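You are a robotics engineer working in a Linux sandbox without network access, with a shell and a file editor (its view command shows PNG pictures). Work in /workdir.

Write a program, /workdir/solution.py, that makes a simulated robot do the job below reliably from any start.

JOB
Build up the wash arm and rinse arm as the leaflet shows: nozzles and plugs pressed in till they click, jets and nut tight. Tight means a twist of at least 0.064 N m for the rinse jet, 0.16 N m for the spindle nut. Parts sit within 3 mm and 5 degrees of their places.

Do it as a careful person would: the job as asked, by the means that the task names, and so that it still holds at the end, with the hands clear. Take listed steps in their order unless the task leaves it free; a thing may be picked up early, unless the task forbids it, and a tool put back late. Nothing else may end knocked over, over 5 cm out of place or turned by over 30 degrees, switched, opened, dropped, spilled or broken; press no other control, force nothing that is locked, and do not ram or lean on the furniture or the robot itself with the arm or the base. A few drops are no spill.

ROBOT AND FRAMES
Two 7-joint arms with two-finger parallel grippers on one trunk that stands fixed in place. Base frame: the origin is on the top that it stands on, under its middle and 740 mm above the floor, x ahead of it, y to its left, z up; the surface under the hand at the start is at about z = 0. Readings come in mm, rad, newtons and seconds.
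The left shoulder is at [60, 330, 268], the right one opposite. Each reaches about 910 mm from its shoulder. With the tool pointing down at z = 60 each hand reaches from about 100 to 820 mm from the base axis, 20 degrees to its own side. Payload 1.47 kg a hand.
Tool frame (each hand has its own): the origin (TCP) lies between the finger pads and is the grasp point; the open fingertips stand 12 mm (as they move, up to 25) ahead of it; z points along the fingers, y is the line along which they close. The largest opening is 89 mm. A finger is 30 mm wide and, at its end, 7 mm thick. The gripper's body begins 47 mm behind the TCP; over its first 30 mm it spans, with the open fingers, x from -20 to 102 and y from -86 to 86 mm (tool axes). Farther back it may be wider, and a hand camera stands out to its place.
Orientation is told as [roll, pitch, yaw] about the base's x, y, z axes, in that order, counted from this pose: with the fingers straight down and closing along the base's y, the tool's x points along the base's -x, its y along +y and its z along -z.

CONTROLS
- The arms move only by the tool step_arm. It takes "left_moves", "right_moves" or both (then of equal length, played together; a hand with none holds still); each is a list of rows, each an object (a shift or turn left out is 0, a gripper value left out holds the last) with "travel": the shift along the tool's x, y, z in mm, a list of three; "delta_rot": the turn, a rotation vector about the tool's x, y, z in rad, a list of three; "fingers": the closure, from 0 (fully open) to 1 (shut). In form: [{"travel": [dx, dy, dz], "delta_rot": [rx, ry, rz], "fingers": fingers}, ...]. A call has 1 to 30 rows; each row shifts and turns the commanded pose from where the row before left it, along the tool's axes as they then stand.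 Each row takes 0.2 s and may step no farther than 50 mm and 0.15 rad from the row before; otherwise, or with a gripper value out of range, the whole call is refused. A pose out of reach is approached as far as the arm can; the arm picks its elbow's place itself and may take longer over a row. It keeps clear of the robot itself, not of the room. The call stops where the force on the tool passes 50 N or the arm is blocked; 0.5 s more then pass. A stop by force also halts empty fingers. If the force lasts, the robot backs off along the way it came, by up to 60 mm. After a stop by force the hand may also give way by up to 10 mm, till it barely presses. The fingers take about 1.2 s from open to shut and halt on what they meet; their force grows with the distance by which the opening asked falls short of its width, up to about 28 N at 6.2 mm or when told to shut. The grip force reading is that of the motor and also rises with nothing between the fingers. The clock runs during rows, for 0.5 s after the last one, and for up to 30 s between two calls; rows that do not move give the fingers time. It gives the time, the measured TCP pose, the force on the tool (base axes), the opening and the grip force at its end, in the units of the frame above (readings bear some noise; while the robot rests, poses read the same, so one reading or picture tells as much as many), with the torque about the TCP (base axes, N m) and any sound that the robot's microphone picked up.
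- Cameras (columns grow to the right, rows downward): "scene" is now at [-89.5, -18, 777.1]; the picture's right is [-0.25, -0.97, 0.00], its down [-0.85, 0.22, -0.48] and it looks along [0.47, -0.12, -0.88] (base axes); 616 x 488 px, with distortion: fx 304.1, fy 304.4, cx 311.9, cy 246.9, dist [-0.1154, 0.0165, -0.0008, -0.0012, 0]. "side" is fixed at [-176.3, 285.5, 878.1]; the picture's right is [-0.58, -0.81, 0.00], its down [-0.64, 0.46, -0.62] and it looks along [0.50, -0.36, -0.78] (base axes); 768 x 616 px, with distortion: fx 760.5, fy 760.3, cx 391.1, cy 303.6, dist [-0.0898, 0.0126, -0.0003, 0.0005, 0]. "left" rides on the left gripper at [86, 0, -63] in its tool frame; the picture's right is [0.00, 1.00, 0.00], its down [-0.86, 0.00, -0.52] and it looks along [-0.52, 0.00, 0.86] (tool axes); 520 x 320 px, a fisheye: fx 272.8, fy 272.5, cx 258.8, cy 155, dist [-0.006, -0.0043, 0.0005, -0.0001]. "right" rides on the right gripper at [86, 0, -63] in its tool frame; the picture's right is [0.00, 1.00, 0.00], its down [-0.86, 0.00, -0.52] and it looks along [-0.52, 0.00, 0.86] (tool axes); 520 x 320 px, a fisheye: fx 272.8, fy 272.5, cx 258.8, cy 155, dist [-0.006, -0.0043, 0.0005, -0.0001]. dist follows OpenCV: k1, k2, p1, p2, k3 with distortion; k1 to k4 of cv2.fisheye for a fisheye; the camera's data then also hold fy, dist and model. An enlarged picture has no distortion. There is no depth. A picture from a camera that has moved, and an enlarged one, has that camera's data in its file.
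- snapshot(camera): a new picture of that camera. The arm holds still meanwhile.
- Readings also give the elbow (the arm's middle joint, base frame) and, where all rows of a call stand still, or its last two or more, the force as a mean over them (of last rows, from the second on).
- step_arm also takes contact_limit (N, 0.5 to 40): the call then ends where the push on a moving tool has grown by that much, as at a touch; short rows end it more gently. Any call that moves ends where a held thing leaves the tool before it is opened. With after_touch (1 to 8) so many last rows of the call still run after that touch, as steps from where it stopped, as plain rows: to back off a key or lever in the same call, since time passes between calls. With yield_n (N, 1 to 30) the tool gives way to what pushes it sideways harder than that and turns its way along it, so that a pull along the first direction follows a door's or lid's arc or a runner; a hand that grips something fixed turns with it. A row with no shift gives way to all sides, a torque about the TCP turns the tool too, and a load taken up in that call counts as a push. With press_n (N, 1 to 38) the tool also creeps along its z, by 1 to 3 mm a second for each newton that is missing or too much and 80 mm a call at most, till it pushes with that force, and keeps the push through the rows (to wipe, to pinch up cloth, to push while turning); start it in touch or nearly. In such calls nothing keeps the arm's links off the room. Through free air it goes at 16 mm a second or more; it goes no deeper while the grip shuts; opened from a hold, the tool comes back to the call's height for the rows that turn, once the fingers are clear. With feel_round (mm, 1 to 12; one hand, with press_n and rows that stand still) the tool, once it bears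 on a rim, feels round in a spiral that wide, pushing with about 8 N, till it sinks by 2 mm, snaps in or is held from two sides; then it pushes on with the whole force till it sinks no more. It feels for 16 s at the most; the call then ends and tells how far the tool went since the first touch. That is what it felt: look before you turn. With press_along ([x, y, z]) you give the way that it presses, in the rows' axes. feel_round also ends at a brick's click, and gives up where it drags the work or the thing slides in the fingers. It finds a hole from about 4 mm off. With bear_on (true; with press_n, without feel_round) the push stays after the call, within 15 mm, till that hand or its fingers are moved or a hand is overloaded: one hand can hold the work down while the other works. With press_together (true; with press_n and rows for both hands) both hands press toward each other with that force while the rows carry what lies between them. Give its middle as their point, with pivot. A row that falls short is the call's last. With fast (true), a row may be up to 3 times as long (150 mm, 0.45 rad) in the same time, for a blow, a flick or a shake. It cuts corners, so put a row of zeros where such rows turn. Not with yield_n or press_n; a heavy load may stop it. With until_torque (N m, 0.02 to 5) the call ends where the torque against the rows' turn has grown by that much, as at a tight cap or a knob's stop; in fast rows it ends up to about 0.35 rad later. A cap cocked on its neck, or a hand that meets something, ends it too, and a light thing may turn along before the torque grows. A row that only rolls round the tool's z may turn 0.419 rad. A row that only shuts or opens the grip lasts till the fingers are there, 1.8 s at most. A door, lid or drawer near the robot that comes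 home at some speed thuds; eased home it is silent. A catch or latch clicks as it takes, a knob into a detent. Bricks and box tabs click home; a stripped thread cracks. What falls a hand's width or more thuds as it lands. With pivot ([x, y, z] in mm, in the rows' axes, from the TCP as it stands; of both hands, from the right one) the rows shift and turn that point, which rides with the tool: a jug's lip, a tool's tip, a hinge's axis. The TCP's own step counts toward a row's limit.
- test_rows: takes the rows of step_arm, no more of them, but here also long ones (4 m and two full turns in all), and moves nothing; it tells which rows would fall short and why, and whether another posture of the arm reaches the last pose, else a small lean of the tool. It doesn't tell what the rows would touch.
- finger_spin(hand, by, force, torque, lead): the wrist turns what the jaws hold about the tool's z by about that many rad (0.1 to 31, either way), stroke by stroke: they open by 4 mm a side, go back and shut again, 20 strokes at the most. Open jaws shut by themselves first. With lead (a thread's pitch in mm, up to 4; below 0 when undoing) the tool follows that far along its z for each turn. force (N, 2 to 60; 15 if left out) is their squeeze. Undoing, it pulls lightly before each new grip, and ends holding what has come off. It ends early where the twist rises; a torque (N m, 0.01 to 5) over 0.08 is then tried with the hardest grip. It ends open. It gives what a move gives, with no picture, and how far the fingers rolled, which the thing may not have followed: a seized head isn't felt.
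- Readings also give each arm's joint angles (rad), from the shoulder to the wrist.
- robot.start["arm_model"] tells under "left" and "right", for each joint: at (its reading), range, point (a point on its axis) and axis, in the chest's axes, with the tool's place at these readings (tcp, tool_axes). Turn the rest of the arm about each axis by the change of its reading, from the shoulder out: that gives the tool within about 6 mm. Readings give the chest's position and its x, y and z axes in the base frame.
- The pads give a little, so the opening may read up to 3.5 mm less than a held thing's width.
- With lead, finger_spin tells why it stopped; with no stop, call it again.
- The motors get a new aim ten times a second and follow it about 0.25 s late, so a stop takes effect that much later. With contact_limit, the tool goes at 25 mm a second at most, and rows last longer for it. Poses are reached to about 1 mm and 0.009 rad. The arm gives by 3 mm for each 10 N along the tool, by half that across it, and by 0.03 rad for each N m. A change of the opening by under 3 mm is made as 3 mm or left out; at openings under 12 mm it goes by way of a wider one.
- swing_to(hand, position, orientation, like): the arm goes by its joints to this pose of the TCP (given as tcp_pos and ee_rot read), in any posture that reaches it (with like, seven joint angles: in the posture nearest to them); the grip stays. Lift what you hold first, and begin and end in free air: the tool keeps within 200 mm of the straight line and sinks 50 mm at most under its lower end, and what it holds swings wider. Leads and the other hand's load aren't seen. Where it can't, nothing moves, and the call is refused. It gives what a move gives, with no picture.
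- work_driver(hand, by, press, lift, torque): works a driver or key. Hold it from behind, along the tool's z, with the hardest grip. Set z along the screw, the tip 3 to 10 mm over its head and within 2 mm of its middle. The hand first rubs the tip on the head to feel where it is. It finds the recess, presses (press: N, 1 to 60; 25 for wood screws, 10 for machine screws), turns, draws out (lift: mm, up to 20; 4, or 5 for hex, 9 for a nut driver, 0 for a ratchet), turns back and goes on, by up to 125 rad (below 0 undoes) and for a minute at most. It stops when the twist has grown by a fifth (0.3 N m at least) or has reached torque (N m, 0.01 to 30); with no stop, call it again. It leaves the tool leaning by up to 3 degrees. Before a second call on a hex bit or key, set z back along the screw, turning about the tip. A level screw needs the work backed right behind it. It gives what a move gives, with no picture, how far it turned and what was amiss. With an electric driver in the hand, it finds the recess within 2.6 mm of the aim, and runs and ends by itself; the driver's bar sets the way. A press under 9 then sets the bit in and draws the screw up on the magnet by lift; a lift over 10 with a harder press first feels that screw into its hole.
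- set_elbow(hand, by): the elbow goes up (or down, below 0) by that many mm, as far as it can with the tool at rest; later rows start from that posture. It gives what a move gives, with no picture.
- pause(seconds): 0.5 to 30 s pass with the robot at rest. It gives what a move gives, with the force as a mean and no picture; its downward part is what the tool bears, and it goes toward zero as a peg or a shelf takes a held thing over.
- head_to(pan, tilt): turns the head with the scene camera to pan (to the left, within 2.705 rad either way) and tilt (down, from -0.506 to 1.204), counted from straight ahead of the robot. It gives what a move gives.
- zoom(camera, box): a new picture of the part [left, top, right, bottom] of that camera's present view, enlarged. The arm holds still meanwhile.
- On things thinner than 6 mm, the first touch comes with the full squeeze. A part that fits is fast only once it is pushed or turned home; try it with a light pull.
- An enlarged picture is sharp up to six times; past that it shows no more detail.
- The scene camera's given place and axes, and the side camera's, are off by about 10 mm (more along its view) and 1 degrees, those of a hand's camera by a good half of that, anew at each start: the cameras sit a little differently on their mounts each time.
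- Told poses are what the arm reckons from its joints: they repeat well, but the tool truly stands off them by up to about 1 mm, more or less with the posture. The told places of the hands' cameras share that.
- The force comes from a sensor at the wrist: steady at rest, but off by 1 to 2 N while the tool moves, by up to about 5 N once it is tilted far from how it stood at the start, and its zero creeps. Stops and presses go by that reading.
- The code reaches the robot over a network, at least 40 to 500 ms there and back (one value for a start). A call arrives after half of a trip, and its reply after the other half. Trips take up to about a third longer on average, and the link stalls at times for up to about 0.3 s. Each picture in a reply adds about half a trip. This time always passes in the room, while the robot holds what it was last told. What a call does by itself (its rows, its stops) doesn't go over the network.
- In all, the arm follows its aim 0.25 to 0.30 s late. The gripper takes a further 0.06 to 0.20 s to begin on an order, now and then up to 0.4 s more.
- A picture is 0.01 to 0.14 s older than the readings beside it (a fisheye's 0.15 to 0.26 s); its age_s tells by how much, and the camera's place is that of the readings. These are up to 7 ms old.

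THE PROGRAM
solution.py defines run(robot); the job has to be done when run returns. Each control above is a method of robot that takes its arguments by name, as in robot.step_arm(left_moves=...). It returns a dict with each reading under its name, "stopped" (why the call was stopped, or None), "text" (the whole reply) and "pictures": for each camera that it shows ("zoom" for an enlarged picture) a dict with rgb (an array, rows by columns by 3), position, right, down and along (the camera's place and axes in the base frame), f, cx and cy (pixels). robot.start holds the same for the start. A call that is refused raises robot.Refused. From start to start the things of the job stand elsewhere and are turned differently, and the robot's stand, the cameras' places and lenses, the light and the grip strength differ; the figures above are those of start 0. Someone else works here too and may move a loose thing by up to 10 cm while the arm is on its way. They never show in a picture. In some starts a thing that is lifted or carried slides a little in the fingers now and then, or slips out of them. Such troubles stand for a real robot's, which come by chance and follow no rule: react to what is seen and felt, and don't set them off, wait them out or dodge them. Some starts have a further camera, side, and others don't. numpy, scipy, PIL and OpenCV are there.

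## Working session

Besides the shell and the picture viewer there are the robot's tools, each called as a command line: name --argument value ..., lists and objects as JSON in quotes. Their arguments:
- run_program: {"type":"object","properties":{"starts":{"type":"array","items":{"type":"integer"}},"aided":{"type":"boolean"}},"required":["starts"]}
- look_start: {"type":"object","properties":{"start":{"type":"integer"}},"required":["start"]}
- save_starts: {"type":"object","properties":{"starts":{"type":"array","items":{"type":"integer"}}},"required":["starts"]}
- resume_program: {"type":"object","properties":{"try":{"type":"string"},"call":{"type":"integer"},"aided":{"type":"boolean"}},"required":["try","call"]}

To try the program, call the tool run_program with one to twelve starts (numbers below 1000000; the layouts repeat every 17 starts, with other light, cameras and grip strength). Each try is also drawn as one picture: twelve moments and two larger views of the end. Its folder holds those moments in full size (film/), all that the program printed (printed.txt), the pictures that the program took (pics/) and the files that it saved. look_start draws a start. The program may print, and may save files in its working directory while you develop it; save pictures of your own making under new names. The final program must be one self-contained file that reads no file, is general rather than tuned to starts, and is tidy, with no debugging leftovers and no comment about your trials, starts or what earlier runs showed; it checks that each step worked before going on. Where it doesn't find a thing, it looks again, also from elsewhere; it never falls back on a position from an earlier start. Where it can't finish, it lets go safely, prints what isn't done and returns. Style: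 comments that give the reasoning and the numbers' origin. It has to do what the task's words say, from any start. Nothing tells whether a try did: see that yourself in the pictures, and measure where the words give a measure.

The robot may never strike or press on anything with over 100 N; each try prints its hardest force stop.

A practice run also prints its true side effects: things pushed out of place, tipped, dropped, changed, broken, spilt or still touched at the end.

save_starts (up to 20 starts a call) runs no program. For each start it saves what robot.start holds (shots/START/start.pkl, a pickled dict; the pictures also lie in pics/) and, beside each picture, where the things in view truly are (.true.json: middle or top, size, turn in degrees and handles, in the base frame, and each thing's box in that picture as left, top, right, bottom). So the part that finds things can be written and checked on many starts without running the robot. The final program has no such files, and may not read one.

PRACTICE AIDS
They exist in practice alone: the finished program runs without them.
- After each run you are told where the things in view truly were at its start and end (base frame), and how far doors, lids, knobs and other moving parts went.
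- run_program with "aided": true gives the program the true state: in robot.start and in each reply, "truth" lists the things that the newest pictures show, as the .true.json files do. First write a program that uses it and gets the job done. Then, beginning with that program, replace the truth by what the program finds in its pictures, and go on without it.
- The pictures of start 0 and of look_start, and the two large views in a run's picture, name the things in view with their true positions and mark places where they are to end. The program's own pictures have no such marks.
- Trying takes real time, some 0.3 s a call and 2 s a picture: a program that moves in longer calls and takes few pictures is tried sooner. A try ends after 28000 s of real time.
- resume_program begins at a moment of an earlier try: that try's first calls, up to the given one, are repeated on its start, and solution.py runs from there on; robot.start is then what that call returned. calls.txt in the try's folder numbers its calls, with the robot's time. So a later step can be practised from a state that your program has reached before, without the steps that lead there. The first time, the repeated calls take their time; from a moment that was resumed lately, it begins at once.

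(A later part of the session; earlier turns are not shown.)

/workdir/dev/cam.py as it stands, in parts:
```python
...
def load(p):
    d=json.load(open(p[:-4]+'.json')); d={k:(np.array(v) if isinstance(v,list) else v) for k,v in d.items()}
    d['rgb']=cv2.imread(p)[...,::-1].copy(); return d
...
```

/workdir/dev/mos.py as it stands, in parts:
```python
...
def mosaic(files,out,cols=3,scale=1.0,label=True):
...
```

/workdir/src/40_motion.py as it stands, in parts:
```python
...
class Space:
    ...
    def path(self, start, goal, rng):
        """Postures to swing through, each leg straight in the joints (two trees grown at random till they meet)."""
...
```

```bash
cd /workdir && cat dev/v0.py dev/cal0.py dev/rect.py dev/cam.py dev/mos.py; ls runs; ls shots/0 shots/0/pics; cat shots/0/pics/000_scene.json; cat shots/0/pics/000_scene.true.json | head -c 2500; tail -60 solution.py
```

```text
from kin import *
class Picture:
    def __init__(self, data, camera, mount=np.zeros(6)):
        self.rgb = cv2.GaussianBlur(data["rgb"].astype(np.float32), (0, 0), 0.8)
        self.raw = data["rgb"]
        self.camera = camera
        u, _, vt = np.linalg.svd(np.stack([data["right"], data["down"], data["along"]], 1))
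        self.told = np.array(data["position"], float), u @ vt
        self.f, self.centre = data["f"], np.array([data["cx"], data["cy"]])
        self.correct(mount)
    def correct(self, mount):
        self.position = self.told[0] + self.told[1] @ mount[:3]
        self.axes = self.told[1] @ turn(mount[3:])
    def project(self, points):
        c = (points - self.position) @ self.axes
        return self.f * c[..., :2] / np.maximum(c[..., 2:], 1.0) + self.centre
    def ray(self, uv):
        uv=np.asarray(uv,float)
        return np.concatenate([(uv-self.centre)/self.f,np.ones(uv.shape[:-1]+(1,))],-1)@self.axes.T
    def hit(self, uv, z):
        d=self.ray(uv); return self.position+d*(z-self.position[2])/d[...,2:]
    def sample(self, image, uv):
        uv=uv.astype(np.float32)
        return cv2.remap(image, uv[...,0], uv[...,1], cv2.INTER_LINEAR, borderMode=cv2.BORDER_REPLICATE)
    def inside(self, uv, margin=2):
        h,w=self.rgb.shape[:2]
        return (uv[...,0]>margin)&(uv[...,1]>margin)&(uv[...,0]<w-1-margin)&(uv[...,1]<h-1-margin)
def outline(pic,pieces,spacing=6):
    "pieces in world coords -> 3D points, uv, normals"
    hulls=[]
    for pts in pieces:
        uv=pic.project(pts); i=cv2.convexHull(uv.astype(np.float32),clockwise=False,returnPoints=False).ravel()
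        a=uv[i]; e=np.roll(a,-1,0)-a; L=np.linalg.norm(e,axis=1)+1e-9
        n=np.stack([e[:,1],-e[:,0]],1)/L[:,None]
        hulls.append((pts[i],a,n,L))
    out=[]
    for k,(X,a,n,L) in enumerate(hulls):
        ends=np.cumsum(L); s=np.arange(spacing/2,ends[-1],spacing); j=np.searchsorted(ends,s); t=1-(ends[j]-s)/L[j]
        P=X[j]+t[:,None]*(np.roll(X,-1,0)[j]-X[j]); uv=pic.project(P); keep=pic.inside(uv)
        for m,(_,b,nb,_) in enumerate(hulls):
            if m!=k: keep&=(uv@nb.T-(b*nb).sum(1)).max(1)>2
        out.append((P[keep],uv[keep],n[j][keep]))
    return [np.concatenate(x) for x in zip(*out)]
def snap(pic,sig,uv,n,reach):
    s=np.arange(-reach-1,reach+1.01,1.0); prof=pic.sample(sig,uv[:,None]+s[None,:,None]*n[:,None])
    g=prof[:,:-2]-prof[:,2:]; k=g[:,1:-1].argmax(1)+1; r=np.arange(len(k))
    a,b,c=g[r,k-1],g[r,k],g[r,k+1]; off=s[k+1]+np.clip(0.5*(a-c)/np.minimum(a-2*b+c,-1e-6),-1,1)
    return uv+off[:,None]*n,b
def box(sx,sy,z0,z1): return np.array([[x*sx/2,y*sy/2,z] for x in(-1,1) for y in(-1,1) for z in(z0,z1)],float)
def lathe(prof,n=48):
    a=np.linspace(0,2*np.pi,n,endpoint=False)
    return np.concatenate([np.stack([r*np.cos(a),r*np.sin(a),np.full(n,h)],1) for r,h in prof])
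import sys; sys.path.insert(0,'dev')
from v0 import *; from mos import mosaic
np.set_printoptions(precision=2,suppress=True,linewidth=160)
L=pickle.load(open('runs/006_start0/log.pkl','rb'))
P=[Picture(e['pic'],e['cam']) for e in L]
use=[i for i,e in enumerate(L) if e['tag'].startswith('rack')]
cams=['left','right','scene']
x=np.r_[np.zeros(18),365,148,20,0,140,138,12, 335,-390,20,0,86,84,12]
def setup(x):
    for p in P: k=cams.index(p.camera); p.correct(x[6*k:6*k+6]*[1,1,1,.01,.01,.01])
def rack(x,i):
    r=x[18:25] if L[i]['tag']=='rack' else x[25:32]
    return r
def world(r,U): return (U*[r[4],r[5],r[6]])@about_z(r[3]/100).T+r[:3]
U=box(1,1,-1,0)
for reach in (50,35,20,10,5,3,3):
    setup(x); M=[]
    for i in use:
        p=P[i]; r=rack(x,i); X,uv,n=outline(p,[world(r,U)],8)
        sig=np.clip((p.rgb[...,0]+5)/(p.rgb[...,2]+5),0.6,0.85)*200+ (p.rgb[...,0] if reach<6 else 0)*0.0
        if reach<6: sig=p.rgb[...,0].copy()
        t,s=snap(p,sig,uv,n,reach); ok=s>8
        M.append((i,((X-r[:3])@about_z(r[3]/100)/r[4:7])[ok],t[ok],n[ok]))
    def res(y,split=False):
        setup(y); o=[]
        for i,Ui,t,n in M:
            p=P[i]; W=world(rack(y,i),Ui); o.append(((p.project(W)-t)*n).sum(1)*np.linalg.norm(W-p.position,axis=1)/p.f)
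        if split: return o
        return np.concatenate(o+[y[:18]*0.02])
    x=least_squares(res,x,loss='soft_l1' if reach>10 else 'cauchy',f_scale=0.3).x
    print(reach,np.array([np.median(np.abs(r)) for r in res(x,True)]))
print(x[:18].reshape(3,6));print(x[18:].reshape(2,7))
pickle.dump({c:x[6*k:6*k+6]*[1,1,1,.01,.01,.01] for k,c in enumerate(cams)},open('dev/mount0.pkl','wb'))
import sys; sys.path.insert(0,'dev')
from v0 import *; from mos import mosaic
np.set_printoptions(precision=2,suppress=True,linewidth=160)
L=pickle.load(open('runs/006_start0/log.pkl','rb')); MT=pickle.load(open('dev/mount0.pkl','rb'))
P=[Picture(e['pic'],e['cam'],MT[e['cam']]) for e in L]
def rect(p,o,e1,e2,r1,r2,s=14,grid=5,gain=1.5):
    a=np.arange(r1[0]*s,r1[1]*s)/s;b=np.arange(r2[1]*s,r2[0]*s,-1)/s
    X=np.array(o,float)+a[None,:,None]*np.array(e1)+b[:,None,None]*np.array(e2)
    im=(p.sample(p.raw,p.project(X))[...,::-1]*gain).clip(0,255).astype(np.uint8).copy()
    ov=im.copy()
    for v in range(-400,400,grid):
        if r1[0]<v<r1[1]: u=int((v-r1[0])*s); cv2.line(ov,(u,0),(u,9999),(255,255,255)); cv2.putText(im,str(v),(u+1,12),0,.4,(0,255,255))
        if r2[0]<v<r2[1]: u=int((r2[1]-v)*s); cv2.line(ov,(0,u),(9999,u),(255,255,255)); cv2.putText(im,str(v),(1,u-2),0,.4,(0,255,255))
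    return cv2.addWeighted(im,.75,ov,.25,0)
def flat(i,c,z,yaw=0,r=20,s=14,**k):
    a=np.radians(yaw); return rect(P[i],[c[0],c[1],z],[np.sin(a),-np.cos(a),0],[np.cos(a),np.sin(a),0],(-r,r),(-r,r),s,**k)
def side(i,c,z0,z1,r=20,s=14,**k):
    d=unit((np.array([*c,0])-P[i].position)*[1,1,0]); return rect(P[i],[c[0],c[1],0],[d[1],-d[0],0],UP,(-r,r),(z0,z1),s,**k)
if __name__=='__main__':
    mosaic([flat(6,(362,297),10.5,-16,r=18,s=17),flat(30,(343,-492),10.5,20,r=18,s=17),side(8,(192,98),-5,35,s=15),side(10,(232,39),3,48,22,s=13,gain=3),side(26,(497,-343),3,48,22,s=13,gain=3),side(25,(370,-100),110,150,s=15)],'/tmp/a.png',3)
    print(P[27].hit([260,260],38),P[29].hit([378,368],36),P[30].hit([250,245],10.5))
import numpy as np, cv2, json
def load(p):
    d=json.load(open(p[:-4]+'.json')); d={k:(np.array(v) if isinstance(v,list) else v) for k,v in d.items()}
    d['rgb']=cv2.imread(p)[...,::-1].copy(); return d
def ray(p,uv):
    uv=np.array(uv,float).reshape(-1,1,2)
    K=np.array([[p['f'],0,p['cx']],[0,p.get('fy',p['f']),p['cy']],[0,0,1]])
    if p.get('model')=='fisheye': n=cv2.fisheye.undistortPoints(uv,K,np.array(p['dist'])[:4])
    elif 'dist' in p: n=cv2.undistortPoints(uv,K,np.array(p['dist']))
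    else: n=(uv-[p['cx'],p['cy']])/p['f']
    n=n.reshape(-1,2)
    return n[:,:1]*p['right']+n[:,1:]*p['down']+p['along']
def hit(p,uv,z=0):
    d=ray(p,uv); return p['position']+d*((z-p['position'][2])/d[:,2:])
def proj(p,X):
    X=np.array(X,float).reshape(-1,3); d=X-p['position']; c=np.stack([d@p['right'],d@p['down'],d@p['along']],1)
    K=np.array([[p['f'],0,p['cx']],[0,p.get('fy',p['f']),p['cy']],[0,0,1]])
    if p.get('model')=='fisheye': return cv2.fisheye.projectPoints(c.reshape(-1,1,3),np.zeros(3),np.zeros(3),K,np.array(p['dist'])[:4])[0].reshape(-1,2)
    return cv2.projectPoints(c,np.zeros(3),np.zeros(3),K,np.array(p.get('dist',np.zeros(5))))[0].reshape(-1,2)
import cv2,numpy as np,sys,glob
def mosaic(files,out,cols=3,scale=1.0,label=True):
    ims=[]
    for f in files:
        im=cv2.imread(f) if isinstance(f,str) else f
        if scale!=1: im=cv2.resize(im,None,fx=scale,fy=scale,interpolation=cv2.INTER_AREA if scale<1 else cv2.INTER_CUBIC)
        if label and isinstance(f,str): cv2.putText(im,'/'.join(f.split('/')[-3::2])[:-4],(4,14),0,0.45,(0,255,255),1)
        ims.append(im)
    h=max(i.shape[0] for i in ims);w=max(i.shape[1] for i in ims)
    rows=(len(ims)+cols-1)//cols
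    M=np.zeros((rows*h,cols*w,3),np.uint8)
    for k,i in enumerate(ims): M[k//cols*h:k//cols*h+i.shape[0],k%cols*w:k%cols*w+i.shape[1]]=i
    cv2.imwrite(out,M)
if __name__=='__main__':
    mosaic(sys.argv[4:],sys.argv[1],int(sys.argv[2]),float(sys.argv[3]))
002_start0
003_start0
003_start5
004_start0
004_start1
004_start2
004_start3
004_start4
004_start5
004_start6
004_start7
004_start8
005_start0
006_start0
007_start0
008_start5
009_start5
010_start5
011_start5
012_start5
013_start5
014_start5
015_start5
016_start5
017_start5
018_start5
019_start5
020_start5
021_start5
022_start5
shots/0:
pics
start.pkl

shots/0/pics:
000_left.json
000_left.png
000_left.true.json
000_right.json
000_right.png
000_right.true.json
000_scene.json
000_scene.png
000_scene.true.json
000_side.json
000_side.png
000_side.true.json
{"position": [-89.5, -18.0, 777.1], "right": [-0.2469, -0.969, 0.0], "down": [-0.8481, 0.216, -0.4838], "along": [0.4689, -0.1194, -0.8752], "f": 304.1, "cx": 311.9, "cy": 246.9, "fy": 304.4, "dist": [-0.1154, 0.0165, -0.0008, -0.0012, 0], "model": "radial", "age_s": 0.086}{"time_s": 0.0, "things": [{"name": "arm manifold", "centre": [370.0, -100.0, 77.0], "size": [140.0, 140.0, 138.0], "yaw": -90.0, "tilt": 0, "foot_top_z": [8.0, 146.0], "box": [273, 206, 321, 256]}, {"name": "seal ring", "centre": [315.0, 25.0, 12.0], "size": [54.0, 51.0, 8.0], "yaw": 90.0, "tilt": 0, "foot_top_z": [8.0, 17.0], "box": [249, 252, 268, 271]}, {"name": "thrust washer", "centre": [405.0, 25.0, 12.0], "size": [46.0, 44.0, 8.0], "yaw": 90.0, "tilt": 0, "foot_top_z": [8.0, 16.0], "box": [245, 227, 261, 242]}, {"name": "wash arm", "centre": [496.0, -14.0, 29.0], "size": [396.0, 58.0, 26.0], "yaw": -90.0, "tilt": 0, "foot_top_z": [16.0, 42.0], "box": [193, 185, 323, 225]}, {"name": "bearing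 bush", "centre": [232.0, 39.0, 24.0], "size": [38.0, 36.0, 31.0], "yaw": 179.0, "tilt": 0, "foot_top_z": [8.0, 39.0], "box": [250, 279, 265, 294]}, {"name": "spacer sleeve", "centre": [234.0, -116.0, 16.0], "size": [28.0, 27.0, 16.0], "yaw": -29.0, "tilt": 0, "foot_top_z": [8.0, 24.0], "box": [310, 268, 320, 280]}, {"name": "rinse arm", "centre": [178.0, -152.0, 9.0], "size": [306.0, 42.0, 18.0], "yaw": 92.0, "tilt": 0, "foot_top_z": [0.0, 18.0], "box": [277, 270, 388, 311]}, {"name": "top washer", "centre": [294.0, -523.0, 4.0], "size": [32.0, 30.0, 8.0], "yaw": -58.0, "tilt": 0, "foot_top_z": [0.0, 8.0], "box": [432, 219, 444, 229]}, {"name": "wash nozzle", "centre": [229.0, 252.0, 11.0], "size": [21.0, 21.0, 26.0], "yaw": 171.0, "tilt": 90, "foot_top_z": [0.0, 21.0], "box": [177, 305, 185, 316]}, {"name": "wash nozzle", "centre": [243.0, 152.0, 19.0], "size": [21.0, 21.0, 26.0], "yaw": 9.0, "tilt": 90, "foot_top_z": [8.0, 29.0], "box": [211, 291, 222, 300]}, {"name": "wash nozzle", "centre": [269.0, 99.0, 19.0], "size": [21.0, 21.0, 26.0], "yaw": -69.0, "tilt": 90, "foot_top_z": [8.0, 29.0], "box": [230, 277, 238, 286]}, {"name": "wash nozzle", "centre": [310.0, 279.0, 11.0], "size": [21.0, 21.0, 26.0], "yaw": 55.0, "tilt": 90, "foot_top_z": [0.0, 21.0], "box": [165, 281, 174, 290]}, {"name": "wash nozzle", "centre": [362.0, 297.0, 11.0], "size": [21.0, 21.0, 26.0], "yaw": 164.0, "tilt": 90, "foot_top_z": [0.0, 21.0], "box": [158, 265, 167, 275]}, {"name": "wash nozzle", "centre": [418.0, 273.0, 11.0], "size": [21.0, 21.0, 26.0], "yaw": 90.0, "tilt": 90, "foot_top_z": [0.0, 21.0], "box": [165, 247, 175, 255]}, {"name": "end plug", "centre": [192.0, 98.0, 13.0], "size": [25.0, 25.0, 26.0], "yaw": -68.0, "tilt": 0, "foot_top_z": [0.0, 26.0], "box": [234, 303, 2        else: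 T=Pose(p['position'],np.stack([p['right'],p['down'],p['along']],1))
        v=T.local(P)[None]
        K=np.array([[p['f'],0,p['cx']],[0,p['fy'],p['cy']],[0,0,1]])
        if p['model']=='fisheye': uv=cv2.fisheye.projectPoints(v[None],np.zeros(3),np.zeros(3),K,np.array(p['dist']))[0].ravel()
        else: uv=cv2.projectPoints(v,np.zeros(3),np.zeros(3),K,np.array(p['dist']))[0].ravel()
        a=rad/np.linalg.norm(v)*p['f']; H,W=p['rgb'].shape[:2]
        r=s.call('zoom',camera=c,box=[max(0,int(uv[0]-a)),max(0,int(uv[1]-a)),min(W,int(uv[0]+a)),min(H,int(uv[1]+a))])
        s.log.append(dict(tag=tag,cam=c,pic=r['pictures']['zoom'],poses={h:(s.pose(h).p,s.pose(h).R) for h in HANDS},w={h:s.opening(h) for h in HANDS}))
    def move(s,h,goal,step=45.0,twist_step=0.14,**o):
        sp=s.space(h)
        if sp.line(s.joints(h),[goal]) is None:
            p=follow(h,s.joints(h),goal); c=None if p is None else sp.clearance(p,True).min()
            print('   line?',c,s.joints(h))
            if c is None or c<-16: raise NoWay('line')
        return s.play(h,s.rows(h,goal,step,twist_step),**o)
    def save(s): pickle.dump(s.log,open('log.pkl','wb'))
    def tell(s,*names):
        print('   truth:','; '.join(f"{t['name']} {t['centre']} y{t['yaw']} t{t['tilt']}" for t in s.truth if any(n in t['name'] for n in names)))
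    def at(s,name,k=0): return np.array([t for t in s.truth if t['name']==name][k]['centre'],float)
    def goto(s,h,cands,up=90):
        "cheapest of candidate poses; hover `up` above"
        sp=s.space(h); best=min(((sp.entry([T+UP*up,T],s.joints(h)),T) for T in cands),key=lambda x:x[0][1])
        if best[0][0] is None: raise NoWay('none')
        s.swing(h,best[0][0]); return best[1]
PARK={'left':np.array([0.5,-0.5,0.0,1.6,0,1.6,-2.2]),'right':np.array([0.3,-0.6,0.0,1.7,0,1.6,-2.2])}
def grip_pose(low,R,width):
    "tool pose with the lowest pad corner at `low`"
    s=R[2,0]   # how far tool x points up
    x=-np.clip(s/0.5,-1,1)*(FINGER_HALF-1.0)
    return Pose(np.array(low,float)-R@np.array([x,0,tip_depth(width)]),R)
def seen(rig,*names):
    r=rig.call('snapshot',camera='side' if 'side' in rig.intr else 'scene'); rig.tell(*names)
def pick(rig,h,low,width,pitch,yaws,margin=14,up=70):
    rig.fingers(h,min(88,width+margin))
    T=rig.goto(h,[grip_pose(low,aim(y,pitch),width) for y in yaws],up)
    rig.settle(h,T+UP*up); rig.move(h,T+UP*8); rig.move(h,T,step=2,contact_limit=6); rig.settle(h,T); rig.show(h,'at')
    rig.fingers(h,0); rig.rest(h,2); rig.show(h,'gripped'); return T
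def both(rig,dl,dr,n=1,rest=2,**o):
    z=[{'travel':[0,0,0]}]*rest
    return rig.call('step_arm',left_moves=[{'travel':(rig.pose('left').R.T@np.array(dl,float)/n).tolist()}]*n+z,right_moves=[{'travel':(rig.pose('right').R.T@np.array(dr,float)/n).tolist()}]*n+z,**o)
def high(rig,z=60): print([(t['name'][:7],t['centre'],t['tilt'],t['yaw']) for t in rig.truth if t['centre'][2]>z])
def twist(rig,h,n,step):
    rig.fingers(h,0); rig.rest(h,3); t0=rig.state[h+'_torque'][2]; out=[]
    for k in range(n):
        rig.play(h,[{'delta_rot':[0,0,step]}]+[{'travel':[0,0,0]}]*2); out.append(round(rig.state[h+'_torque'][2]-t0,2))
        if 'crack' in rig.heard or out[-1]>0.7: break
    print(out); rig.heard=''
def run(robot):
    rig=XRig(robot,(370,50)); M=np.array([370.3,50.2,0.]); h='right'
    rig.state=robot.step_arm(left_moves=[{'travel':[0,0,0]}])
    rig.solids+=[cylinder(8,0,146,Pose(M)),Solid([-25,-200,50],[25,200,100],Pose(M)),Solid([-155,-20,100],[155,20,130],Pose(M))]
    low=np.array([465.,-85,19]); T=pick(rig,h,low,34,0,[90],margin=12,up=130); rig.fingers(h,46); rig.shift(h,[0,0,130])
    T=pick(rig,h,low,34,0,[180],up=130); rig.shift(h,[0,0,170])
    G=Pose(T.p+M-level(low)+[0,0,133-8],T.R); rig.enter(h,[G+UP*70,G]); rig.move(h,G+UP*16); rig.settle(h,G+UP*16)
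    rig.move(h,G,step=0.7,contact_limit=3); print(rig.pose(h).p-G.p); rig.look(h,M+[0,0,140],50); high(rig,110)
    for k in range(5):
        r=rig.call('finger_spin',hand=h,by=16,force=15,torque=0.2,lead=1.25); rig.show(h); print(rig.pose(h).p-G.p,r['stopped']); rig.look(h,M+[0,0,140],50); high(rig,110)
        if r['stopped']: break
    twist(rig,h,16,0.06); rig.look(h,M+[0,0,140],50); high(rig,60)
    rig.save()
```

View /workdir/start0/pics/000_scene.png

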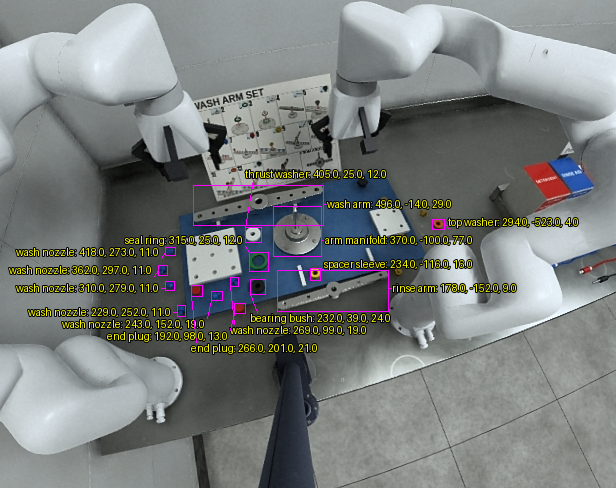

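View /workdir/start0/pics/000_side.png

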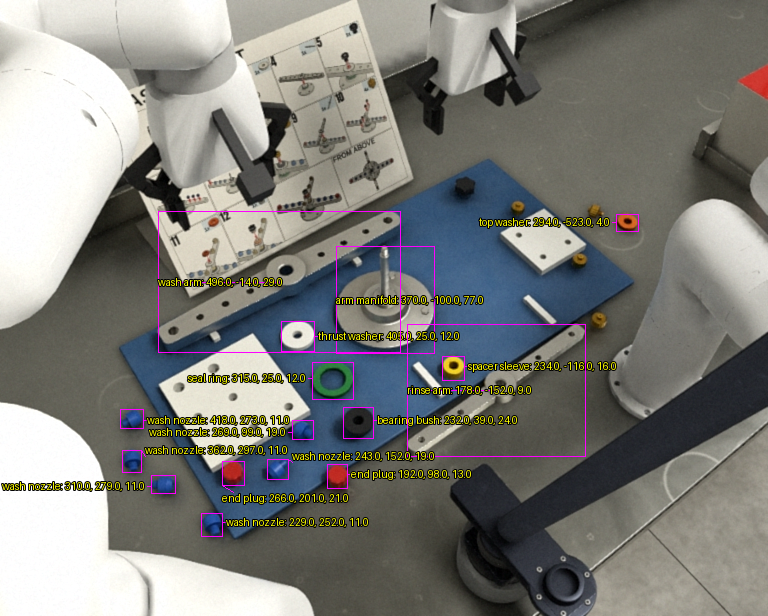

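```bash
cd /workdir && df -h . /tmp | cat; du -sh runs shots; ls runs/016_start5 runs/016_start5/pics | head -30; head -5 runs/016_start5/calls.txt | cut -c1-200; tail -2 runs/016_start5/calls.txt | cut -c1-200; cat runs/016_start5/pics/*zoom*.json | head -c 600; python3 - <<'E'
import pickle
s=pickle.load(open('shots/3/start.pkl','rb'))
print(s.keys()); 
for k,p in s['pictures'].items(): print(k,{a:(b if a!='rgb' else b.shape) for a,b in p.items()})
E
```

```text
Filesystem      Size  Used Avail Use% Mounted on
/dev/vda        252G  1.8G   80G   3% /
/dev/vda        252G  1.8G   80G   3% /
323M	runs
80M	shots
runs/016_start5:
calls.txt
film
film.png
pics
printed.txt
solution.py

runs/016_start5/pics:
171_zoom.json
171_zoom.png
195_left.json
195_left.png
196_zoom.json
196_zoom.png
201_zoom.json
201_zoom.png
1 1.7 s step_arm
2 3.8 s swing_to
3 5.3 s step_arm
4 8.6 s swing_to
5 9.9 s step_arm
162 253.8 s step_arm
163 254.2 s zoom
{"position": [283.6, 190.1, 177.9], "right": [-0.0011, 1.0, 0.0045], "down": [0.853, -0.0014, 0.522], "along": [0.522, 0.0044, -0.8529], "f": 835.0, "cx": 270.0, "cy": 74.7, "age_s": 0.201}{"position": [282.6, 190.2, 167.2], "right": [-0.0023, 1.0, -0.0007], "down": [0.8484, 0.0023, 0.5294], "along": [0.5294, 0.0007, -0.8484], "f": 761.8, "cx": 267.8, "cy": 35.7, "age_s": 0.215}{"position": [279.9, 191.4, 217.2], "right": [-0.0002, 1.0, 0.0057], "down": [0.8541, -0.0028, 0.5201], "along": [0.5201, 0.0049, -0.8541], "f": 1123.4, "cx": 283.2, "cy": 204.4, "age_s": 0.219}dict_keys(['stopped', 'text', 'time_s', 'left_tcp_pos', 'left_ee_rot', 'left_contact_force', 'left_torque', 'left_gripper_width', 'left_gripper_force', 'left_joint angles', 'left_elbow', 'right_tcp_pos', 'right_ee_rot', 'right_contact_force', 'right_torque', 'right_gripper_width', 'right_gripper_force',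 'right_joint angles', 'right_elbow', 'chest position', 'chest axes', 'head pan, tilt', 'pictures', 'arm_model'])
scene {'position': array([-89.6,  -3.7, 775.2]), 'right': array([-0.0517, -0.9987,  0.    ]), 'down': array([-0.8867,  0.0459, -0.4601]), 'along': array([ 0.4594, -0.0238, -0.8879]), 'f': 309.3, 'cx': 311.9, 'cy': 246.9, 'fy': 309.6, 'dist': array([-0.1154,  0.0165, -0.0008, -0.0012,  0.    ]), 'model': 'radial', 'age_s': 0.05, 'rgb': (488, 616, 3)}
right {'position': array([ 327.8, -205.8,  364.7]), 'right': array([-5.0e-04,  1.0e+00, -1.6e-03]), 'down': array([0.8564, 0.0013, 0.5163]), 'along': array([ 0.5163, -0.0011, -0.8564]), 'f': 272.8, 'cx': 258.8, 'cy': 155.0, 'fy': 272.5, 'dist': array([-0.006 , -0.0043,  0.0005, -0.0001]), 'model': 'fisheye', 'age_s': 0.217, 'rgb': (320, 520, 3)}
left {'position': array([345.3, 164.1, 356.7]), 'right': array([ 7.0e-04,  1.0e+00, -1.1e-03]), 'down': array([ 0.8562, -0.    ,  0.5167]), 'along': array([ 0.5167, -0.0014, -0.8562]), 'f': 272.8, 'cx': 258.8, 'cy': 155.0, 'fy': 272.5, 'dist': array([-0.006 , -0.0043,  0.0005, -0.0001]), 'model': 'fisheye', 'age_s': 0.23, 'rgb': (320, 520, 3)}
side {'position': array([ 158.2, -778.1,  647.9]), 'right': array([ 0.9866, -0.163 ,  0.    ]), 'down': array([-0.1105, -0.6688, -0.7352]), 'along': array([ 0.1199,  0.7254, -0.6778]), 'f': 736.3, 'cx': 391.1, 'cy': 303.6, 'fy': 736.2, 'dist': array([-0.0898,  0.0126, -0.0003,  0.0005,  0.    ]), 'model': 'radial', 'age_s': 0.032, 'rgb': (616, 768, 3)}
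```

```bash
cd /workdir && python3 - <<'E'
import sys; sys.path.insert(0,'dev')
from mos import mosaic
mosaic([f'shots/{i}/pics/000_scene.png' for i in (1,2,3,4,7,9)],'/tmp/a.png',3,0.8)
import pickle,numpy as np
for i in range(17):
    s=pickle.load(open(f'shots/{i}/start.pkl','rb'))
    print(i,np.round(s['left_tcp_pos']),np.round(s['right_tcp_pos']),np.round(s['left_ee_rot'],1),np.round(s['right_ee_rot'],1),list(s['pictures']),s['head pan, tilt'] if 'head pan, tilt' in s else '')
E
```

```text
0 [380.  92. 341.] [ 395. -240.  292.] [ 0.  0. -0.] [ 0. -0.  0.] ['scene', 'right', 'left', 'side'] [-0.25, 1.066]
1 [369. 133. 326.] [ 368. -134.  360.] [0. 0. 0.] [ 0. -0.  0.] ['scene', 'right', 'left', 'side'] [0.066, 1.129]
2 [378. 101. 300.] [ 372. -275.  302.] [0. 0. 0.] [-0. -0.  0.] ['scene', 'right', 'left', 'side'] [0.002, 1.114]
3 [432. 164. 293.] [ 414. -206.  302.] [0. 0. 0.] [-0.  0.  0.] ['scene', 'right', 'left', 'side'] [-0.052, 1.093]
4 [421. 193. 301.] [ 359. -156.  347.] [0. 0. 0.] [0. 0. 0.] ['scene', 'right', 'left', 'side'] [-0.148, 1.103]
5 [399. 234. 314.] [385. -72. 350.] [0. 0. 0.] [0. 0. 0.] ['scene', 'right', 'left', 'side'] [0.077, 1.058]
6 [374. 118. 325.] [ 350. -174.  354.] [0. 0. 0.] [0. 0. 0.] ['scene', 'right', 'left', 'side'] [-0.028, 1.07]
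7 [426. 180. 257.] [ 428. -176.  275.] [0. 0. 0.] [0. 0. 0.] ['scene', 'right', 'left', 'side'] [0.133, 1.059]
8 [348. 179. 332.] [ 349. -177.  346.] [ 0.  0. -0.] [-0. -0.  0.] ['scene', 'right', 'left', 'side'] [0.099, 1.054]
9 [361. 152. 361.] [ 399. -233.  337.] [0. 0. 0.] [0. 0. 0.] ['scene', 'right', 'left', 'side'] [-0.11, 1.107]
10 [394. 243. 270.] [ 445. -126.  291.] [ 0. -0.  0.] [0. 0. 0.] ['scene', 'right', 'left', 'side'] [0.11, 1.114]
11 [426. 180. 276.] [ 416. -203.  312.] [0. 0. 0.] [-0. -0. -0.] ['scene', 'right', 'left', 'side'] [0.093, 1.178]
12 [398. 236. 330.] [ 370. -128.  320.] [0. 0. 0.] [-0.  0.  0.] ['scene', 'right', 'left', 'side'] [0.082, 1.065]
13 [384.  80. 301.] [ 332. -207.  358.] [0. 0. 0.] [0. 0. 0.] ['scene', 'right', 'left', 'side'] [-0.023, 1.063]
14 [408. 218. 277.] [ 435. -157.  297.] [ 0.  0. -0.] [0. 0. 0.] ['scene', 'right', 'left', 'side'] [0.145, 1.054]
15 [403. 228. 266.] [ 375. -114.  309.] [0. 0. 0.] [ 0. -0.  0.] ['scene', 'right', 'left', 'side'] [-0.019, 1.042]
16 [384.  77. 333.] [ 413. -210.  305.] [-0.  0.  0.] [-0. -0.  0.] ['scene', 'right', 'left', 'side'] [-0.005, 1.094]
```

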